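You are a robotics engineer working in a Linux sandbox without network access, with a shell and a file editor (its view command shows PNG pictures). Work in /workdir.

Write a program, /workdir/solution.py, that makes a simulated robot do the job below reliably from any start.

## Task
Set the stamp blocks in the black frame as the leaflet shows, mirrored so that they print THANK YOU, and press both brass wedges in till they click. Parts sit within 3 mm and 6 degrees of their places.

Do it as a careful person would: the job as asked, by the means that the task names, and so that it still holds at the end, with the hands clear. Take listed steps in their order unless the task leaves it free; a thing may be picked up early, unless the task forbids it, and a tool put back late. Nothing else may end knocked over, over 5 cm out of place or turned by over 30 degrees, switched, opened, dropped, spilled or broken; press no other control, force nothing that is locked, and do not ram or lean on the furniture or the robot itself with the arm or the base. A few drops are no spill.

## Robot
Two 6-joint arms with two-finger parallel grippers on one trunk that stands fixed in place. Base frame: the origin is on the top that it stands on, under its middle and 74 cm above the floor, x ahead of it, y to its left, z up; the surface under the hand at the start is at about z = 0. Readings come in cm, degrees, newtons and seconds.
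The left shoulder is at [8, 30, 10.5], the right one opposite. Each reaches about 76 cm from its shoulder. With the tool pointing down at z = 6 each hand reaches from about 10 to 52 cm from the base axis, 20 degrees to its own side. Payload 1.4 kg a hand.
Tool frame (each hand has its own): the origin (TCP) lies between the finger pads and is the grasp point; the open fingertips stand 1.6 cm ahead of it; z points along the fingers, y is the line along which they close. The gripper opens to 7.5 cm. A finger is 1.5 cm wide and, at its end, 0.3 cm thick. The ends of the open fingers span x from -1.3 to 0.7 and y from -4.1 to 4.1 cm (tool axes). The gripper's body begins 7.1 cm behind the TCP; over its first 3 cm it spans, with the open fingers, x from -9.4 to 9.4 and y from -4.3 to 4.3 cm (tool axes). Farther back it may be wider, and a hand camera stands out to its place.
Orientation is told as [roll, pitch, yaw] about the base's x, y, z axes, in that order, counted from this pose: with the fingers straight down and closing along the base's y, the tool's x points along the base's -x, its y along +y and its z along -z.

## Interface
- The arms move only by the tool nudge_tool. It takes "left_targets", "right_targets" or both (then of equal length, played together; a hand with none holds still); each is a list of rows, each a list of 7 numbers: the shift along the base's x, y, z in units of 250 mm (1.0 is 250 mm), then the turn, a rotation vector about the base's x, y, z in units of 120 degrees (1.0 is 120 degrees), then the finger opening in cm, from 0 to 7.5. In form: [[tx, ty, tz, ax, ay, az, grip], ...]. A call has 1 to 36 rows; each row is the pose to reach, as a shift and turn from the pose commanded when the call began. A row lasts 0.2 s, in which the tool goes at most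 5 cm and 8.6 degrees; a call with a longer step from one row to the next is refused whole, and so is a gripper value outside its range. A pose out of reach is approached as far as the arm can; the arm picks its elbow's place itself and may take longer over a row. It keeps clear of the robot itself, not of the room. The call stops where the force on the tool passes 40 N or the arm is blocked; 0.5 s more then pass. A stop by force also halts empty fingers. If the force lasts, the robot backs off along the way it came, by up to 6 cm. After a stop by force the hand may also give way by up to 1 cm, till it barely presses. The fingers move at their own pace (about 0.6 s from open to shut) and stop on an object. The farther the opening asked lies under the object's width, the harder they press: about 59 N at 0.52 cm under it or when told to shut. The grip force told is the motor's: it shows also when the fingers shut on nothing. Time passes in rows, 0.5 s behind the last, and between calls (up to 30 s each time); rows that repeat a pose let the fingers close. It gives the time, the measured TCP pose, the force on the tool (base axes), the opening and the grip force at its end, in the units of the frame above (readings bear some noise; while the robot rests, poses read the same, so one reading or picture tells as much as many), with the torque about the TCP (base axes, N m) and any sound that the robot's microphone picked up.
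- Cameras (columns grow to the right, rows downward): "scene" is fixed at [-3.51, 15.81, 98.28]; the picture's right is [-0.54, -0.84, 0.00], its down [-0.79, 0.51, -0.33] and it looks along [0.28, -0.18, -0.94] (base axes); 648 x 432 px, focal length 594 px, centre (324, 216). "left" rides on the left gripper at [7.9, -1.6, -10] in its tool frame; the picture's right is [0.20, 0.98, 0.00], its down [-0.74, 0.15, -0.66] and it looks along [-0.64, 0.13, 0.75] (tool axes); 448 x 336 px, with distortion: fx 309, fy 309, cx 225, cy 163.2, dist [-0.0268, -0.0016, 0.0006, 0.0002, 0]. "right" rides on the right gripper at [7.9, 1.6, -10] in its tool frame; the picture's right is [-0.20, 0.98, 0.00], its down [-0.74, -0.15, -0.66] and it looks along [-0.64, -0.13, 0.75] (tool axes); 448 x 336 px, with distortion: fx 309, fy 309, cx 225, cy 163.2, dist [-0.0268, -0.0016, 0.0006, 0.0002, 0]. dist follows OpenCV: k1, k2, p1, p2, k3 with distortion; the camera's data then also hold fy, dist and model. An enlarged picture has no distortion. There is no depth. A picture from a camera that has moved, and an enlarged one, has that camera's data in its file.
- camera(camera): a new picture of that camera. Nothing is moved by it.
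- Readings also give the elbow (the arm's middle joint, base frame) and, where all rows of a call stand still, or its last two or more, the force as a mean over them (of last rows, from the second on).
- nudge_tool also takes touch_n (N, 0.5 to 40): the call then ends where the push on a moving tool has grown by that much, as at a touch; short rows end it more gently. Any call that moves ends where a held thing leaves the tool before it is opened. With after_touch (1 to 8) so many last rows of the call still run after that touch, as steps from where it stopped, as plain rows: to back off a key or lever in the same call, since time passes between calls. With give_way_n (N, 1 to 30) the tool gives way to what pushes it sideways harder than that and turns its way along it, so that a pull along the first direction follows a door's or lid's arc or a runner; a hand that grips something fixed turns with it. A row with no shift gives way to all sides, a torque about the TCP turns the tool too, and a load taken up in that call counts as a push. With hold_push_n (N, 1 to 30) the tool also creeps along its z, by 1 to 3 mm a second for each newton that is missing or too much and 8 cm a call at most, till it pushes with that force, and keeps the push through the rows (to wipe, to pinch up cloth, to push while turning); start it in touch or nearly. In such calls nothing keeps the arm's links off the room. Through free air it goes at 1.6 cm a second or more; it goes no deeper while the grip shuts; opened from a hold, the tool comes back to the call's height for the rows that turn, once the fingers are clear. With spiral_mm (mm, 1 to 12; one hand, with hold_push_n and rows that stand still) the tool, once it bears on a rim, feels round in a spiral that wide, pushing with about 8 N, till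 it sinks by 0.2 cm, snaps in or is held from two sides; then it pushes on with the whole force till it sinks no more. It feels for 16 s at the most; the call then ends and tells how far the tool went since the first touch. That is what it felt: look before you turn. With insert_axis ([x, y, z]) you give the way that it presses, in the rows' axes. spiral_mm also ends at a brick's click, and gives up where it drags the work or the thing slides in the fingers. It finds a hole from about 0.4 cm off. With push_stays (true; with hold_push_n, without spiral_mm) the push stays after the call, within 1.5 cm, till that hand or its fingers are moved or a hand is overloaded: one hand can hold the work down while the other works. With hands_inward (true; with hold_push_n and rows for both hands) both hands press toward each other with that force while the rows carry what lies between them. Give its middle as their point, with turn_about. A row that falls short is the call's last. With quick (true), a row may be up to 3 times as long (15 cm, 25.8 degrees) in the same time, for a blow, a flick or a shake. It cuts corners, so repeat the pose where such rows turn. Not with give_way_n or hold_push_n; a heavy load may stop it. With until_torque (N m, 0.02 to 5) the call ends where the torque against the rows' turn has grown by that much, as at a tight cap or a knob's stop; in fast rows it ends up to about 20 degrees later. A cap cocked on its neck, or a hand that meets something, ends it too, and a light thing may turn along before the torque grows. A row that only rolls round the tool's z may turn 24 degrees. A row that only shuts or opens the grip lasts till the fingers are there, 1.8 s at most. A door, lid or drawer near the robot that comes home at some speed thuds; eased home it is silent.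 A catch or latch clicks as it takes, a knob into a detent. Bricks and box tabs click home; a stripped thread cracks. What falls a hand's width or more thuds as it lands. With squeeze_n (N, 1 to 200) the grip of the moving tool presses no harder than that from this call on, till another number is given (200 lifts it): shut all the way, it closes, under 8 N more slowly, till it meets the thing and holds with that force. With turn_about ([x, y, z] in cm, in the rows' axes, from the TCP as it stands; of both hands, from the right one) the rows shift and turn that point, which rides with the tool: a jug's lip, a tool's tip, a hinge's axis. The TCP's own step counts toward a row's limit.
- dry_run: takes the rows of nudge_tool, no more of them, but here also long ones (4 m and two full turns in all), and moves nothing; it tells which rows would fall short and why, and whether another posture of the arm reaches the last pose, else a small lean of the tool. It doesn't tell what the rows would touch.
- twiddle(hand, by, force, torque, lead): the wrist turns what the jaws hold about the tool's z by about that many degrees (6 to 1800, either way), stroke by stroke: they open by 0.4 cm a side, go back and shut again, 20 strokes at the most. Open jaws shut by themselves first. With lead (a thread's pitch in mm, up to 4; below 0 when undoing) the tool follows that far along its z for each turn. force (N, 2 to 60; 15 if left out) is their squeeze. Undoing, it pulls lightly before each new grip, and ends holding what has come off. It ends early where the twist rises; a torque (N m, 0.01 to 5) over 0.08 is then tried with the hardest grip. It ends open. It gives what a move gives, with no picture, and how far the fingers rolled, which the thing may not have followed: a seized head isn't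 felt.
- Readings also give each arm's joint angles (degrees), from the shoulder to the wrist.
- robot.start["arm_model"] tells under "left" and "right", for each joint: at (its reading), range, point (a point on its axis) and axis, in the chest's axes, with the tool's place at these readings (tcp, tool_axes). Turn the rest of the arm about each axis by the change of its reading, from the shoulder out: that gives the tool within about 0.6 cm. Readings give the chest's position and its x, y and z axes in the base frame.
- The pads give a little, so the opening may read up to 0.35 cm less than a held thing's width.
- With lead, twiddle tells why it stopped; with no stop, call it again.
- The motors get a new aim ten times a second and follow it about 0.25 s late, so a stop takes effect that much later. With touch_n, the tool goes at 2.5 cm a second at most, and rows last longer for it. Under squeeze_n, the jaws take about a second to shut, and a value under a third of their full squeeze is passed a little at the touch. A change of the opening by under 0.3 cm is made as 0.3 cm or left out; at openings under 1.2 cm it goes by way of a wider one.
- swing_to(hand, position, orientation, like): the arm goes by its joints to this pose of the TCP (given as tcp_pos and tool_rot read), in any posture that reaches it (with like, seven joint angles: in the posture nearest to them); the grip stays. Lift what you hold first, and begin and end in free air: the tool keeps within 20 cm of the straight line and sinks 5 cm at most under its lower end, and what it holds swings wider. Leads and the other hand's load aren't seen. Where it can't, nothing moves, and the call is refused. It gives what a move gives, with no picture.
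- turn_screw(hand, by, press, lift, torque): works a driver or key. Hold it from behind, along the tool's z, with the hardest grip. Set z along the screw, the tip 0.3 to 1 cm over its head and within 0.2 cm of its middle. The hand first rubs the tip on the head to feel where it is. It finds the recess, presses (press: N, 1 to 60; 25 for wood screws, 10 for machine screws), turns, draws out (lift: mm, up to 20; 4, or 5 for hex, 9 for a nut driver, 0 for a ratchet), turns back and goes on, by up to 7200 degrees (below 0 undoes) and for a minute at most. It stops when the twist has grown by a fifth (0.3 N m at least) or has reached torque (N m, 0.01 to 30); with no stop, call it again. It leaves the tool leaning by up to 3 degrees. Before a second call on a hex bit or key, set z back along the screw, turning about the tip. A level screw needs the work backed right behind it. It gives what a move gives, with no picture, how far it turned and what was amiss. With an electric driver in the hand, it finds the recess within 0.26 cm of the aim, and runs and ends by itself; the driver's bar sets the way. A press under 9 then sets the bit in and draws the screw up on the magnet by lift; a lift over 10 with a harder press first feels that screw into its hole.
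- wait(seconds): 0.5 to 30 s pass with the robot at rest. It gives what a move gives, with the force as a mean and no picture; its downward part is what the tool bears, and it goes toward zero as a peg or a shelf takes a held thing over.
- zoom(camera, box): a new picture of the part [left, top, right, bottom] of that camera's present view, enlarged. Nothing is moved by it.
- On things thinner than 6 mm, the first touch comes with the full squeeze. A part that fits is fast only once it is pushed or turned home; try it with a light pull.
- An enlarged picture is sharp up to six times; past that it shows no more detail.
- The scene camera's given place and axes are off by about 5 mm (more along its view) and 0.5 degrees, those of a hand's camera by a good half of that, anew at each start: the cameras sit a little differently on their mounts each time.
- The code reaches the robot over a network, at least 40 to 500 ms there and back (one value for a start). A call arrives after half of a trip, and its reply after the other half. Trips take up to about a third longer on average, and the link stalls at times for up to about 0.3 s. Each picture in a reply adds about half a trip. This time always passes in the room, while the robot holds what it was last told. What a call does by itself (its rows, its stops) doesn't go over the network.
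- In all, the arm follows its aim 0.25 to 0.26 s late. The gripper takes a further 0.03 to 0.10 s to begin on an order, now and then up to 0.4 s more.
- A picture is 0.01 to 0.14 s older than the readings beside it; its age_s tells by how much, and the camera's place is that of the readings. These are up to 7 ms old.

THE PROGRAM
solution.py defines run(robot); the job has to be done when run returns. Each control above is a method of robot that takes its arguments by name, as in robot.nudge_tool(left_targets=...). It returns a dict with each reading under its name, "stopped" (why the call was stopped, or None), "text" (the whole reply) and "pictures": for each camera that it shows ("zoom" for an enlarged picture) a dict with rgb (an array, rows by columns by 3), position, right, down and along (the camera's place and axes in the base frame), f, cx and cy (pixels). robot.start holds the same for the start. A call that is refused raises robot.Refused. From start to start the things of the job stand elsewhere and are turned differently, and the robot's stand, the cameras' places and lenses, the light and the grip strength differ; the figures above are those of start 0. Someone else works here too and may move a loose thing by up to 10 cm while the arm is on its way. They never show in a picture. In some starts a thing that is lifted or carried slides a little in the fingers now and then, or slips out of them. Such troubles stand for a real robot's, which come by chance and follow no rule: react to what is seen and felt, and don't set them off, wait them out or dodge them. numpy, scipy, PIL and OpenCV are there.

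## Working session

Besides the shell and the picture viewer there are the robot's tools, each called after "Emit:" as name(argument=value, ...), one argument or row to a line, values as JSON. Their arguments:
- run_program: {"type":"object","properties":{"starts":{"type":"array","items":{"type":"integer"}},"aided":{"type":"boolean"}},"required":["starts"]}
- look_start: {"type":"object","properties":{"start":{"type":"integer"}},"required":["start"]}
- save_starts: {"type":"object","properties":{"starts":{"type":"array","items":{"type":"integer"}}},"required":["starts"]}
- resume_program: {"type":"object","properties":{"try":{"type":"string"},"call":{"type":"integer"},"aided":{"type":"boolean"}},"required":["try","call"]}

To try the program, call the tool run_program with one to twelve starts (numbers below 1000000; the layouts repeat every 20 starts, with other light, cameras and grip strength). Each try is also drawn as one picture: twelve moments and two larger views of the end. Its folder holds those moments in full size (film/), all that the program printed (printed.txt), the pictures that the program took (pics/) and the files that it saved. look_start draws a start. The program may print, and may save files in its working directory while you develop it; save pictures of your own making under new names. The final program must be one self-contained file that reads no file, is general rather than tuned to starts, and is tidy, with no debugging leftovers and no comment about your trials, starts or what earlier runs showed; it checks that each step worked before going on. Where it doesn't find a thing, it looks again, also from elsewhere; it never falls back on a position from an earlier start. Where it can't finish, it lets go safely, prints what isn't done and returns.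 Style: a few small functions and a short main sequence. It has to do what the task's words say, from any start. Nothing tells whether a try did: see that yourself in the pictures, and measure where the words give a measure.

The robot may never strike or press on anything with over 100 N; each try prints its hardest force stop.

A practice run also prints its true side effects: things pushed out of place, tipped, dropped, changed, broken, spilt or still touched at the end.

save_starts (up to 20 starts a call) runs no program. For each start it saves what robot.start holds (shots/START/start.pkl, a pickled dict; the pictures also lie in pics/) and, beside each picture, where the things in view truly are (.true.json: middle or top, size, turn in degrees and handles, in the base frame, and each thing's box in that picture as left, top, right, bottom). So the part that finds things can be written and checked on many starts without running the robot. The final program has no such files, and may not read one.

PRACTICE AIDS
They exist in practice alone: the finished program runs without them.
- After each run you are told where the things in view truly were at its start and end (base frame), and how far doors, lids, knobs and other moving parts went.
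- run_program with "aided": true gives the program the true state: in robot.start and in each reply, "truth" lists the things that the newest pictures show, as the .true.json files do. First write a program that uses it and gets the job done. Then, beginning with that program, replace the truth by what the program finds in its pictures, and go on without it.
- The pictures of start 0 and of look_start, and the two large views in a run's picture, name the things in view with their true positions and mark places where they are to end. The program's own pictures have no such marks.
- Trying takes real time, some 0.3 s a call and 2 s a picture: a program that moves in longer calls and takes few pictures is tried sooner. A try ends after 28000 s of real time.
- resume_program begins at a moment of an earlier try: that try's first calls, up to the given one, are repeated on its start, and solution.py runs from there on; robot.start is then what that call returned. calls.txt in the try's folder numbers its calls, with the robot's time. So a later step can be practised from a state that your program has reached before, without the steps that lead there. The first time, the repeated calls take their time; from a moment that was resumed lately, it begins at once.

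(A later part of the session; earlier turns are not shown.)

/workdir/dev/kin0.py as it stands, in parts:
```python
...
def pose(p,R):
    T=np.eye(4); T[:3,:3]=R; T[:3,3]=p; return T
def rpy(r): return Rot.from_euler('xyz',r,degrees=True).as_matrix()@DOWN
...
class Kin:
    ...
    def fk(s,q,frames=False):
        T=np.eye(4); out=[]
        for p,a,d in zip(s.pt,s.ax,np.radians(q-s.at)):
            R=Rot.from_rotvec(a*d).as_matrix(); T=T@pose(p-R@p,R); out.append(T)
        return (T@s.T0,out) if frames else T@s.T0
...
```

Emit:
run_program(
  starts=[0,1,2,4,6,11],
  aided=true,
)

```text
start 0: the program ran to its end; ended at 313 s after 212 calls; force stops 0; side effects: none; picture: runs/005_start0/film.png
truly, at the start (base frame, cm): letter block middle [36.7, -5.6, 1.9], turned -54.0 degrees; letter block middle [34.1, 2.4, 1.9], turned -87.0 degrees; letter block middle [43.3, -20.1, 1.3], turned 151.0 degrees; letter block middle [18.1, -0.9, 1.9], turned 25.0 degrees; letter block middle [21.8, 18.0, 1.9], turned -170.0 degrees; flower block middle [27.5, -24.1, 1.9], turned 175.0 degrees; letter block middle [33.0, 9.8, 1.9], turned 106.0 degrees; letter block middle [34.0, -23.9, 1.9], turned -107.0 degrees; letter block middle [18.5, 4.7, 1.9], turned 103.0 degrees; heart block middle [12.7, -16.4, 0.8], turned -3.0 degrees; brass wedge middle [18.1, 13.7, 1.3], turned 66.0 degrees; brass wedge middle [28.5, 22.5, 1.3], turned 24.0 degrees; leaflet middle [55.8, 7.2, 13.3], turned -97.0 degrees; craft mat middle [27.5, -1.0, 0.3], turned -90.0 degrees; stamp frame middle [26.0, -1.0, 1.7], turned -90.0 degrees
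truly, at the end (base frame, cm): letter block middle [36.7, -5.6, 1.9], turned -54.0 degrees; letter block middle [34.1, 2.4, 1.9], turned -87.0 degrees; letter block middle [43.3, -20.1, 1.3], turned 151.0 degrees; letter block middle [18.1, -0.9, 1.9], turned 25.0 degrees; letter block middle [21.8, 18.0, 1.9], turned -170.0 degrees; flower block middle [27.5, -24.1, 1.9], turned 175.0 degrees; letter block middle [33.0, 9.8, 1.9], turned 106.0 degrees; letter block middle [34.0, -23.9, 1.9], turned -107.0 degrees; letter block middle [18.5, 4.7, 1.9], turned 103.0 degrees; heart block middle [12.7, -16.4, 0.8], turned -3.0 degrees; brass wedge middle [18.1, 13.7, 1.3], turned 66.0 degrees; brass wedge middle [28.5, 22.5, 1.3], turned 24.0 degrees; leaflet middle [55.8, 7.2, 13.3], turned -97.0 degrees; stamp frame middle [26.0, -1.0, 1.7], turned -90.0 degrees; craft mat middle [27.5, -1.0, 0.3], turned -90.0 degrees

start 1: the program ran to its end; ended at 301 s after 212 calls; force stops 0; side effects: none; picture: runs/005_start1/film.png
truly, at the start (base frame, cm): letter block middle [39.6, 6.2, 1.9], turned 109.0 degrees; letter block middle [39.7, -19.7, 1.9], turned 135.0 degrees; letter block middle [46.0, 15.8, 1.3], turned 139.0 degrees; letter block middle [26.3, 20.5, 1.9], turned -53.0 degrees; letter block middle [31.8, 21.9, 1.9], turned 94.0 degrees; flower block middle [22.5, 14.0, 1.9], turned 8.0 degrees; letter block middle [42.0, -4.8, 1.9], turned 131.0 degrees; letter block middle [40.1, -24.3, 1.9], turned 131.0 degrees; letter block middle [31.6, 8.5, 1.9], turned 92.0 degrees; heart block middle [34.3, -20.6, 1.9], turned 125.0 degrees; brass wedge middle [45.4, 22.5, 1.0], turned -13.0 degrees; brass wedge middle [29.2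, 14.9, 1.3], turned 54.0 degrees; stamp frame middle [31.0, -1.0, 1.7], turned -90.0 degrees; craft mat middle [32.5, -1.0, 0.3], turned -90.0 degrees; leaflet middle [61.4, -5.1, 13.3], turned -99.0 degrees
truly, at the end (base frame, cm): letter block middle [39.6, 6.2, 1.9], turned 109.0 degrees; letter block middle [39.7, -19.7, 1.9], turned 135.0 degrees; letter block middle [46.0, 15.8, 1.3], turned 139.0 degrees; letter block middle [26.3, 20.5, 1.9], turned -53.0 degrees; letter block middle [31.8, 21.9, 1.9], turned 94.0 degrees; flower block middle [22.5, 14.0, 1.9], turned 8.0 degrees; letter block middle [42.0, -4.8, 1.9], turned 131.0 degrees; letter block middle [40.1, -24.3, 1.9], turned 131.0 degrees; letter block middle [31.6, 8.5, 1.9], turned 92.0 degrees; heart block middle [34.3, -20.6, 1.9], turned 125.0 degrees; brass wedge middle [45.4, 22.5, 1.0], turned -13.0 degrees; brass wedge middle [29.2, 14.9, 1.3], turned 54.0 degrees; stamp frame middle [31.0, -1.0, 1.7], turned -90.0 degrees; craft mat middle [32.5, -1.0, 0.3], turned -90.0 degrees; leaflet middle [61.4, -5.1, 13.3], turned -99.0 degrees

start 2: the program ran to its end; ended at 341 s after 212 calls; force stops 0; side effects: none; picture: runs/005_start2/film.png
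truly, at the start (base frame, cm): letter block middle [34.8, 3.8, 1.9], turned 37.0 degrees; letter block middle [42.9, 20.1, 1.3], turned 135.0 degrees; letter block middle [43.2, 10.7, 1.3], turned -52.0 degrees; letter block middle [13.2, 24.6, 0.8], turned 157.0 degrees; letter block middle [24.8, 16.9, 1.9], turned -23.0 degrees; flower block middle [16.1, -13.1, 1.9], turned -89.0 degrees; letter block middle [29.6, 24.6, 1.9], turned 93.0 degrees; letter block middle [24.0, -9.1, 1.9], turned 175.0 degrees; brass wedge middle [14.6, 28.4, 0.9], turned 157.0 degrees; brass wedge middle [38.8, 28.6, 1.0], turned 90.0 degrees; leaflet middle [57.9, 8.4, 13.3], turned -84.0 degrees; craft mat middle [27.5, 4.0, 0.3], turned -90.0 degrees; stamp frame middle [26.0, 4.0, 1.7], turned -90.0 degrees
truly, at the end (base frame, cm): letter block middle [34.8, 3.8, 1.9], turned 37.0 degrees; letter block middle [42.9, 20.1, 1.3], turned 135.0 degrees; letter block middle [43.2, 10.7, 1.3], turned -52.0 degrees; letter block middle [13.2, 24.6, 0.8], turned 157.0 degrees; letter block middle [24.8, 16.9, 1.9], turned -23.0 degrees; flower block middle [16.1, -13.1, 1.9], turned -89.0 degrees; letter block middle [29.6, 24.6, 1.9], turned 93.0 degrees; brass wedge middle [14.6, 28.4, 0.9], turned 157.0 degrees; brass wedge middle [38.8, 28.6, 1.0], turned 90.0 degrees; stamp frame middle [26.0, 4.0, 1.7], turned -90.0 degrees; craft mat middle [27.5, 4.0, 0.3], turned -90.0 degrees; leaflet middle [57.9, 8.4, 13.3], turned -84.0 degrees

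start 4: the program ran to its end; ended at 273 s after 212 calls; force stops 0; side effects: none; picture: runs/005_start4/film.png
truly, at the start (base frame, cm): letter block middle [41.2, -13.1, 1.9], turned 42.0 degrees; letter block middle [47.2, -13.0, 1.0], turned 80.0 degrees; letter block middle [42.5, 8.7, 1.9], turned 45.0 degrees; letter block middle [27.1, 10.9, 1.9], turned 62.0 degrees; letter block middle [23.4, -2.5, 1.9], turned -93.0 degrees; flower block middle [25.9, 4.1, 1.9], turned -41.0 degrees; letter block middle [47.9, 4.0, 1.3], turned -53.0 degrees; letter block middle [26.4, -20.5, 1.9], turned -141.0 degrees; letter block middle [40.2, -32.2, 1.0], turned 168.0 degrees; heart block middle [32.9, 4.9, 1.9], turned -153.0 degrees; brass wedge middle [21.9, 8.3, 1.3], turned -13.0 degrees; brass wedge middle [39.4, 19.2, 0.9], turned 30.0 degrees; stamp frame middle [31.0, -6.0, 1.7], turned -90.0 degrees; craft mat middle [32.5, -6.0, 0.3], turned -90.0 degrees; leaflet middle [63.7, -1.9, 13.3], turned -88.0 degrees
truly, at the end (base frame, cm): letter block middle [41.2, -13.1, 1.9], turned 42.0 degrees; letter block middle [47.2, -13.0, 1.0], turned 80.0 degrees; letter block middle [42.5, 8.7, 1.9], turned 45.0 degrees; letter block middle [27.1, 10.9, 1.9], turned 62.0 degrees; letter block middle [23.4, -2.5, 1.9], turned -93.0 degrees; flower block middle [25.9, 4.1, 1.9], turned -41.0 degrees; letter block middle [47.9, 4.0, 1.3], turned -53.0 degrees; letter block middle [26.4, -20.5, 1.9], turned -141.0 degrees; letter block middle [40.2, -32.2, 1.0], turned 168.0 degrees; heart block middle [32.9, 4.9, 1.9], turned -153.0 degrees; brass wedge middle [21.9, 8.3, 1.3], turned -13.0 degrees; brass wedge middle [39.4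, 19.2, 0.9], turned 30.0 degrees; stamp frame middle [31.0, -6.0, 1.7], turned -90.0 degrees; craft mat middle [32.5, -6.0, 0.3], turned -90.0 degrees; leaflet middle [63.7, -1.9, 13.3], turned -88.0 degrees

start 6: the program ran to its end; ended at 365 s after 212 calls; force stops 0; side effects: none; picture: runs/005_start6/film.png
truly, at the start (base frame, cm): letter block middle [37.4, -12.0, 1.3], turned -106.0 degrees; letter block middle [32.2, 10.4, 1.9], turned 139.0 degrees; letter block middle [30.3, -2.6, 1.9], turned -24.0 degrees; letter block middle [20.3, 18.4, 1.9], turned 122.0 degrees; letter block middle [15.7, 22.7, 1.9], turned -129.0 degrees; flower block middle [7.9, -18.2, 1.0], turned 97.0 degrees; letter block middle [27.0, 7.8, 1.9], turned -102.0 degrees; letter block middle [16.7, -10.0, 1.9], turned -51.0 degrees; letter block middle [21.5, -24.1, 1.9], turned 169.0 degrees; heart block middle [31.9, -26.6, 0.8], turned 135.0 degrees; brass wedge middle [11.4, 20.1, 1.3], turned -142.0 degrees; brass wedge middle [15.0, 11.7, 1.3], turned -45.0 degrees; leaflet middle [52.8, -2.9, 13.3], turned -98.0 degrees; craft mat middle [22.5, -1.0, 0.3], turned -90.0 degrees; stamp frame middle [21.0, -1.0, 1.7], turned -90.0 degrees
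truly, at the end (base frame, cm): letter block middle [37.4, -12.0, 1.3], turned -106.0 degrees; letter block middle [32.2, 10.4, 1.9], turned 139.0 degrees; letter block middle [30.3, -2.6, 1.9], turned -24.0 degrees; letter block middle [20.3, 18.4, 1.9], turned 122.0 degrees; letter block middle [15.7, 22.7, 1.9], turned -129.0 degrees; flower block middle [7.9, -18.2, 1.0], turned 97.0 degrees; letter block middle [27.0, 7.8, 1.9], turned -102.0 degrees; letter block middle [16.7, -10.0, 1.9], turned -51.0 degrees; letter block middle [21.5, -24.1, 1.9], turned 169.0 degrees; heart block middle [31.9, -26.6, 0.8], turned 135.0 degrees; brass wedge middle [11.4, 20.1, 1.3], turned -142.0 degrees; brass wedge middle [15.0, 11.7, 1.3], turned -45.0 degrees; leaflet middle [52.8, -2.9, 13.3], turned -98.0 degrees; craft mat middle [22.5, -1.0, 0.3], turned -90.0 degrees; stamp frame middle [21.0, -1.0, 1.7], turned -90.0 degrees

start 11: the program ran to its end; ended at 287 s after 212 calls; force stops 0; side effects: none; picture: runs/005_start11/film.png
truly, at the start (base frame, cm): letter block middle [31.1, -27.8, 1.9], turned -116.0 degrees; letter block middle [34.0, -14.7, 1.9], turned 87.0 degrees; letter block middle [33.2, -22.0, 1.9], turned 125.0 degrees; letter block middle [18.5, -3.5, 1.9], turned -157.0 degrees; letter block middle [13.6, 11.0, 0.8], turned -108.0 degrees; flower block middle [22.1, -20.5, 1.9], turned 93.0 degrees; letter block middle [38.6, -12.2, 1.9], turned 142.0 degrees; letter block middle [13.5, -23.9, 1.0], turned 70.0 degrees; letter block middle [16.8, -29.3, 1.9], turned 110.0 degrees; heart block middle [27.3, -26.7, 1.9], turned -1.0 degrees; brass wedge middle [23.4, -27.1, 1.3], turned 160.0 degrees;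 brass wedge middle [35.1, 13.4, 1.1], turned 90.0 degrees; craft mat middle [27.5, -11.0, 0.3], turned -90.0 degrees; stamp frame middle [26.0, -11.0, 1.7], turned -90.0 degrees; leaflet middle [56.7, -1.4, 13.3], turned -74.0 degrees
truly, at the end (base frame, cm): letter block middle [31.1, -27.8, 1.9], turned -116.0 degrees; letter block middle [34.0, -14.7, 1.9], turned 87.0 degrees; letter block middle [33.2, -22.0, 1.9], turned 125.0 degrees; letter block middle [18.5, -3.5, 1.9], turned -157.0 degrees; letter block middle [13.6, 11.0, 0.8], turned -108.0 degrees; flower block middle [22.1, -20.5, 1.9], turned 93.0 degrees; letter block middle [38.6, -12.2, 1.9], turned 142.0 degrees; letter block middle [13.5, -23.9, 1.0], turned 70.0 degrees; letter block middle [16.8, -29.3, 1.9], turned 110.0 degrees; heart block middle [27.3, -26.7, 1.9], turned -1.0 degrees; brass wedge middle [23.4, -27.1, 1.3], turned 160.0 degrees; brass wedge middle [35.1, 13.4, 1.1], turned 90.0 degrees; stamp frame middle [26.0, -11.0, 1.7], turned -90.0 degrees; craft mat middle [27.5, -11.0, 0.3], turned -90.0 degrees; leaflet middle [56.7, -1.4, 13.3], turned -74.0 degrees
```

```bash
ls /workdir/runs
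```

```text
002_start1
003_start0
004_start0
005_start0
005_start1
005_start11
005_start2
005_start4
005_start6
```

```bash
cd /workdir; cat > dev/a1.py <<'EOF'
import sys,pickle; sys.path.insert(0,'/workdir/dev')
from kin0 import *
np.set_printoptions(precision=2,suppress=True,linewidth=200)
for st in (0,4):
  start,log=pickle.load(open(f'runs/005_start{st}/log.pkl','rb'))
  for L in log[:7]+log[26:30]:
    h=L['hand']; K=Kin(start,h)
    s=''
    for r in [L['r']]+L['ws']:
        T=pose(r[h+'_tcp_pos'],rpy(r[h+'_tool_rot'])); q=np.array(r[h+'_joint angles'])[[0,1,3,4,5,6]]
        s+=f" | {T[:3,3]-L['cmd'][:3,3]} {np.degrees(Rot.from_matrix(T[:3,:3]@L['cmd'][:3,:3].T).magnitude()):.1f}"
    print(h[0],s,'dq',q-L['q'],'fk',K.fk(q)[:3,3]-T[:3,3], 'F',r[h+'_contact_force'])
EOF
python3 dev/a1.py; python3 - <<'EOF'
import json,numpy as np,cv2
# rectify scene zooms on the mat plane
out=[]
for n in (7,8,9):
    c=json.load(open(f'/workdir/runs/003_start0/pics/{n:03d}_zoom.json')); im=cv2.imread(f'/workdir/runs/003_start0/pics/{n:03d}_zoom.png')
    s=24; u,v=np.meshgrid(np.arange(52*s)/s-26,np.arange(28*s)/s-14)
    P=np.stack([27.5-v,-1-u,0*u+.6],-1)-c['position']
    z=P@c['along']; x=P@c['right']/z*c['f']+c['cx']; y=P@c['down']/z*c['f']+c['cy']
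    out.append(cv2.remap(im,x.astype('f4'),y.astype('f4'),cv2.INTER_LINEAR))
cv2.imwrite('/workdir/pics/m.png',np.max(out,0))
EOF
```

```text
l  | [-0.01  0.15 -0.08] 0.8 | [-0.07  0.09 -0.07] 0.7 | [-0.07  0.1  -0.07] 0.6 dq [-0.11  0.39 -0.29  0.59 -0.28  0.24] fk [ 0.03  0.02 -0.05] F [1.5, -2.2, 0.4]
l  | [ 0.04 -0.09  0.08] 0.5 | [ 0.05 -0.07  0.07] 0.6 | [ 0.05 -0.07  0.08] 0.6 dq [ 0.16 -0.16  0.1  -0.29  0.44 -0.14] fk [0.04 0.01 0.  ] F [-0.7, 0.5, -0.7]
l  | [ 0.11 -0.27  0.02] 0.6 | [ 0.12 -0.3   0.02] 0.7 | [ 0.12 -0.3   0.02] 0.7 dq [-0.22  0.57 -0.7  -0.23 -0.26  0.31] fk [ 0.03 -0.02 -0.  ] F [0.9, -1.1, 1.0]
l  | [-0.05 -0.11 -0.02] 0.6 | [-0.02 -0.06 -0.03] 0.5 | [-0.02 -0.06 -0.03] 0.5 dq [ 0.32  0.3  -0.06  0.01  0.22 -0.08] fk [ 0.01 -0.    0.01] F [0.5, 0.2, -1.3]
l  | [-0.17  0.02 -0.07] 0.6 | [-0.13  0.07 -0.07] 0.5 | [-0.13  0.07 -0.06] 0.5 dq [ 0.27 -0.17  0.24  0.12  0.23 -0.27] fk [-0.04 -0.01 -0.03] F [-0.7, 1.3, -0.8]
l  | [ 0.09 -0.06  0.01] 0.4 | [ 0.09 -0.06  0.03] 0.4 | [ 0.09 -0.07  0.03] 0.4 dq [-0.07 -0.15  0.24 -0.58  0.13 -0.18] fk [ 0.04  0.01 -0.03] F [-1.8, 1.8, -1.1]
l  | [ 0.01 -0.01 -0.16] 0.4 | [ 0.04 -0.03 -0.18] 0.5 | [ 0.04 -0.03 -0.18] 0.4 dq [ 0.15  0.22  0.17 -0.36  0.42 -0.26] fk [ 0.02  0.01 -0.04] F [-0.8, -0.1, -0.6]
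r  | [ 0.03  0.33 -0.08] 0.5 | [ 0.06  0.29 -0.13] 0.5 | [ 0.06  0.29 -0.13] 0.5 dq [ 0.1   0.92 -0.74  0.18 -0.22 -0.04] fk [-0.   -0.    0.03] F [-0.8, 0.8, 0.3]
r  | [-0.    0.22 -0.09] 0.2 | [-0.    0.21 -0.1 ] 0.2 | [-0.    0.21 -0.1 ] 0.2 dq [ 0.    0.56 -0.2  -0.15 -0.09  0.09] fk [ 0.01 -0.04 -0.04] F [1.3, 1.9, -0.7]
r  | [-0.02  0.1   0.07] 0.6 | [-0.03  0.11  0.08] 0.7 | [-0.03  0.11  0.08] 0.7 dq [ 0.2   0.01 -0.09 -0.14  0.28 -0.28] fk [ 0.02 -0.01 -0.03] F [-1.9, -0.9, 0.0]
r  | [0.23 0.19 0.16] 0.4 | [0.23 0.2  0.16] 0.4 | [0.22 0.2  0.15] 0.4 dq [ 0.59  0.23 -0.6  -0.13  0.29  0.52] fk [-0.01 -0.01 -0.01] F [0.9, 0.6, 0.8]
l  | [-0.1   0.06 -0.12] 0.5 | [-0.08  0.07 -0.13] 0.5 | [-0.08  0.07 -0.13] 0.5 dq [ 0.05  0.15  0.06  0.13 -0.22 -0.08] fk [-0.02 -0.04 -0.  ] F [1.1, -0.4, 0.3]
l  | [-0.14  0.1  -0.04] 0.3 | [-0.13  0.08  0.02] 0.5 | [-0.12  0.08  0.02] 0.5 dq [ 0.   -1.13  2.03 -1.2  -0.32 -0.14] fk [ 0.01 -0.06  0.01] F [-1.9, 1.3, 0.1]
l  | [ 0.06 -0.05 -0.16] 0.4 | [ 0.01  0.02 -0.25] 0.5 | [ 0.01  0.02 -0.25] 0.5 dq [ 0.22  0.35 -0.01 -0.03  0.33 -0.17] fk [-0.06 -0.04 -0.01] F [0.9, -1.5, 1.1]
l  | [0.12 0.19 0.11] 0.6 | [0.14 0.22 0.14] 0.7 | [0.14 0.21 0.14] 0.7 dq [-0.11 -0.33  0.37 -0.29  0.44  0.34] fk [-0.01 -0.04 -0.05] F [-1.7, 1.8, -0.2]
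l  | [ 0.16 -0.08 -0.23] 0.6 | [ 0.12 -0.08 -0.21] 0.6 | [ 0.12 -0.08 -0.21] 0.6 dq [ 0.11  0.42 -0.33 -0.18  0.19 -0.49] fk [-0.01 -0.01  0.03] F [2.2, -2.3, 0.0]
l  | [ 0.   -0.01 -0.08] 0.5 | [-0.01  0.   -0.1 ] 0.6 | [-0.01  0.   -0.1 ] 0.6 dq [-0.1   0.32 -0.22  0.38 -0.23  0.09] fk [-0.03  0.02 -0.02] F [0.8, -1.0, 0.1]
l  | [-0.03  0.11  0.16] 0.5 | [-0.    0.12  0.14] 0.5 | [-0.01  0.12  0.14] 0.5 dq [-0.15 -0.43  0.21 -0.03 -0.33  0.11] fk [ 0.  0. -0.] F [-0.2, 0.4, 0.6]
r  | [-0.16  0.04 -0.15] 0.5 | [-0.14 -0.02 -0.21] 0.5 | [-0.14 -0.02 -0.21] 0.5 dq [ 0.1   0.2   0.24 -0.   -0.31  0.09] fk [-0.01 -0.03 -0.03] F [1.1, 1.6, 1.0]
r  | [ 0.06 -0.14  0.06] 0.8 | [ 0.07 -0.15  0.07] 0.9 | [ 0.07 -0.15  0.07] 0.9 dq [-0.01 -0.55  0.46 -0.46  0.56 -0.44] fk [-0.02 -0.05  0.  ] F [-1.9, -0.8, -1.0]
r  | [ 0.05 -0.1  -0.17] 0.5 | [ 0.05 -0.1  -0.2 ] 0.5 | [ 0.04 -0.1  -0.2 ] 0.5 dq [-0.11  0.44 -0.14  0.19  0.15 -0.31] fk [ 0.01 -0.02  0.02] F [0.9, 0.8, 0.6]
r  | [ 0.02  0.2  -0.03] 0.5 | [ 0.04  0.24 -0.05] 0.6 | [ 0.04  0.24 -0.05] 0.6 dq [ 0.25  0.38 -0.24 -0.05 -0.37 -0.14] fk [ 0.01 -0.01 -0.  ] F [0.3, 0.5, -0.1]
```

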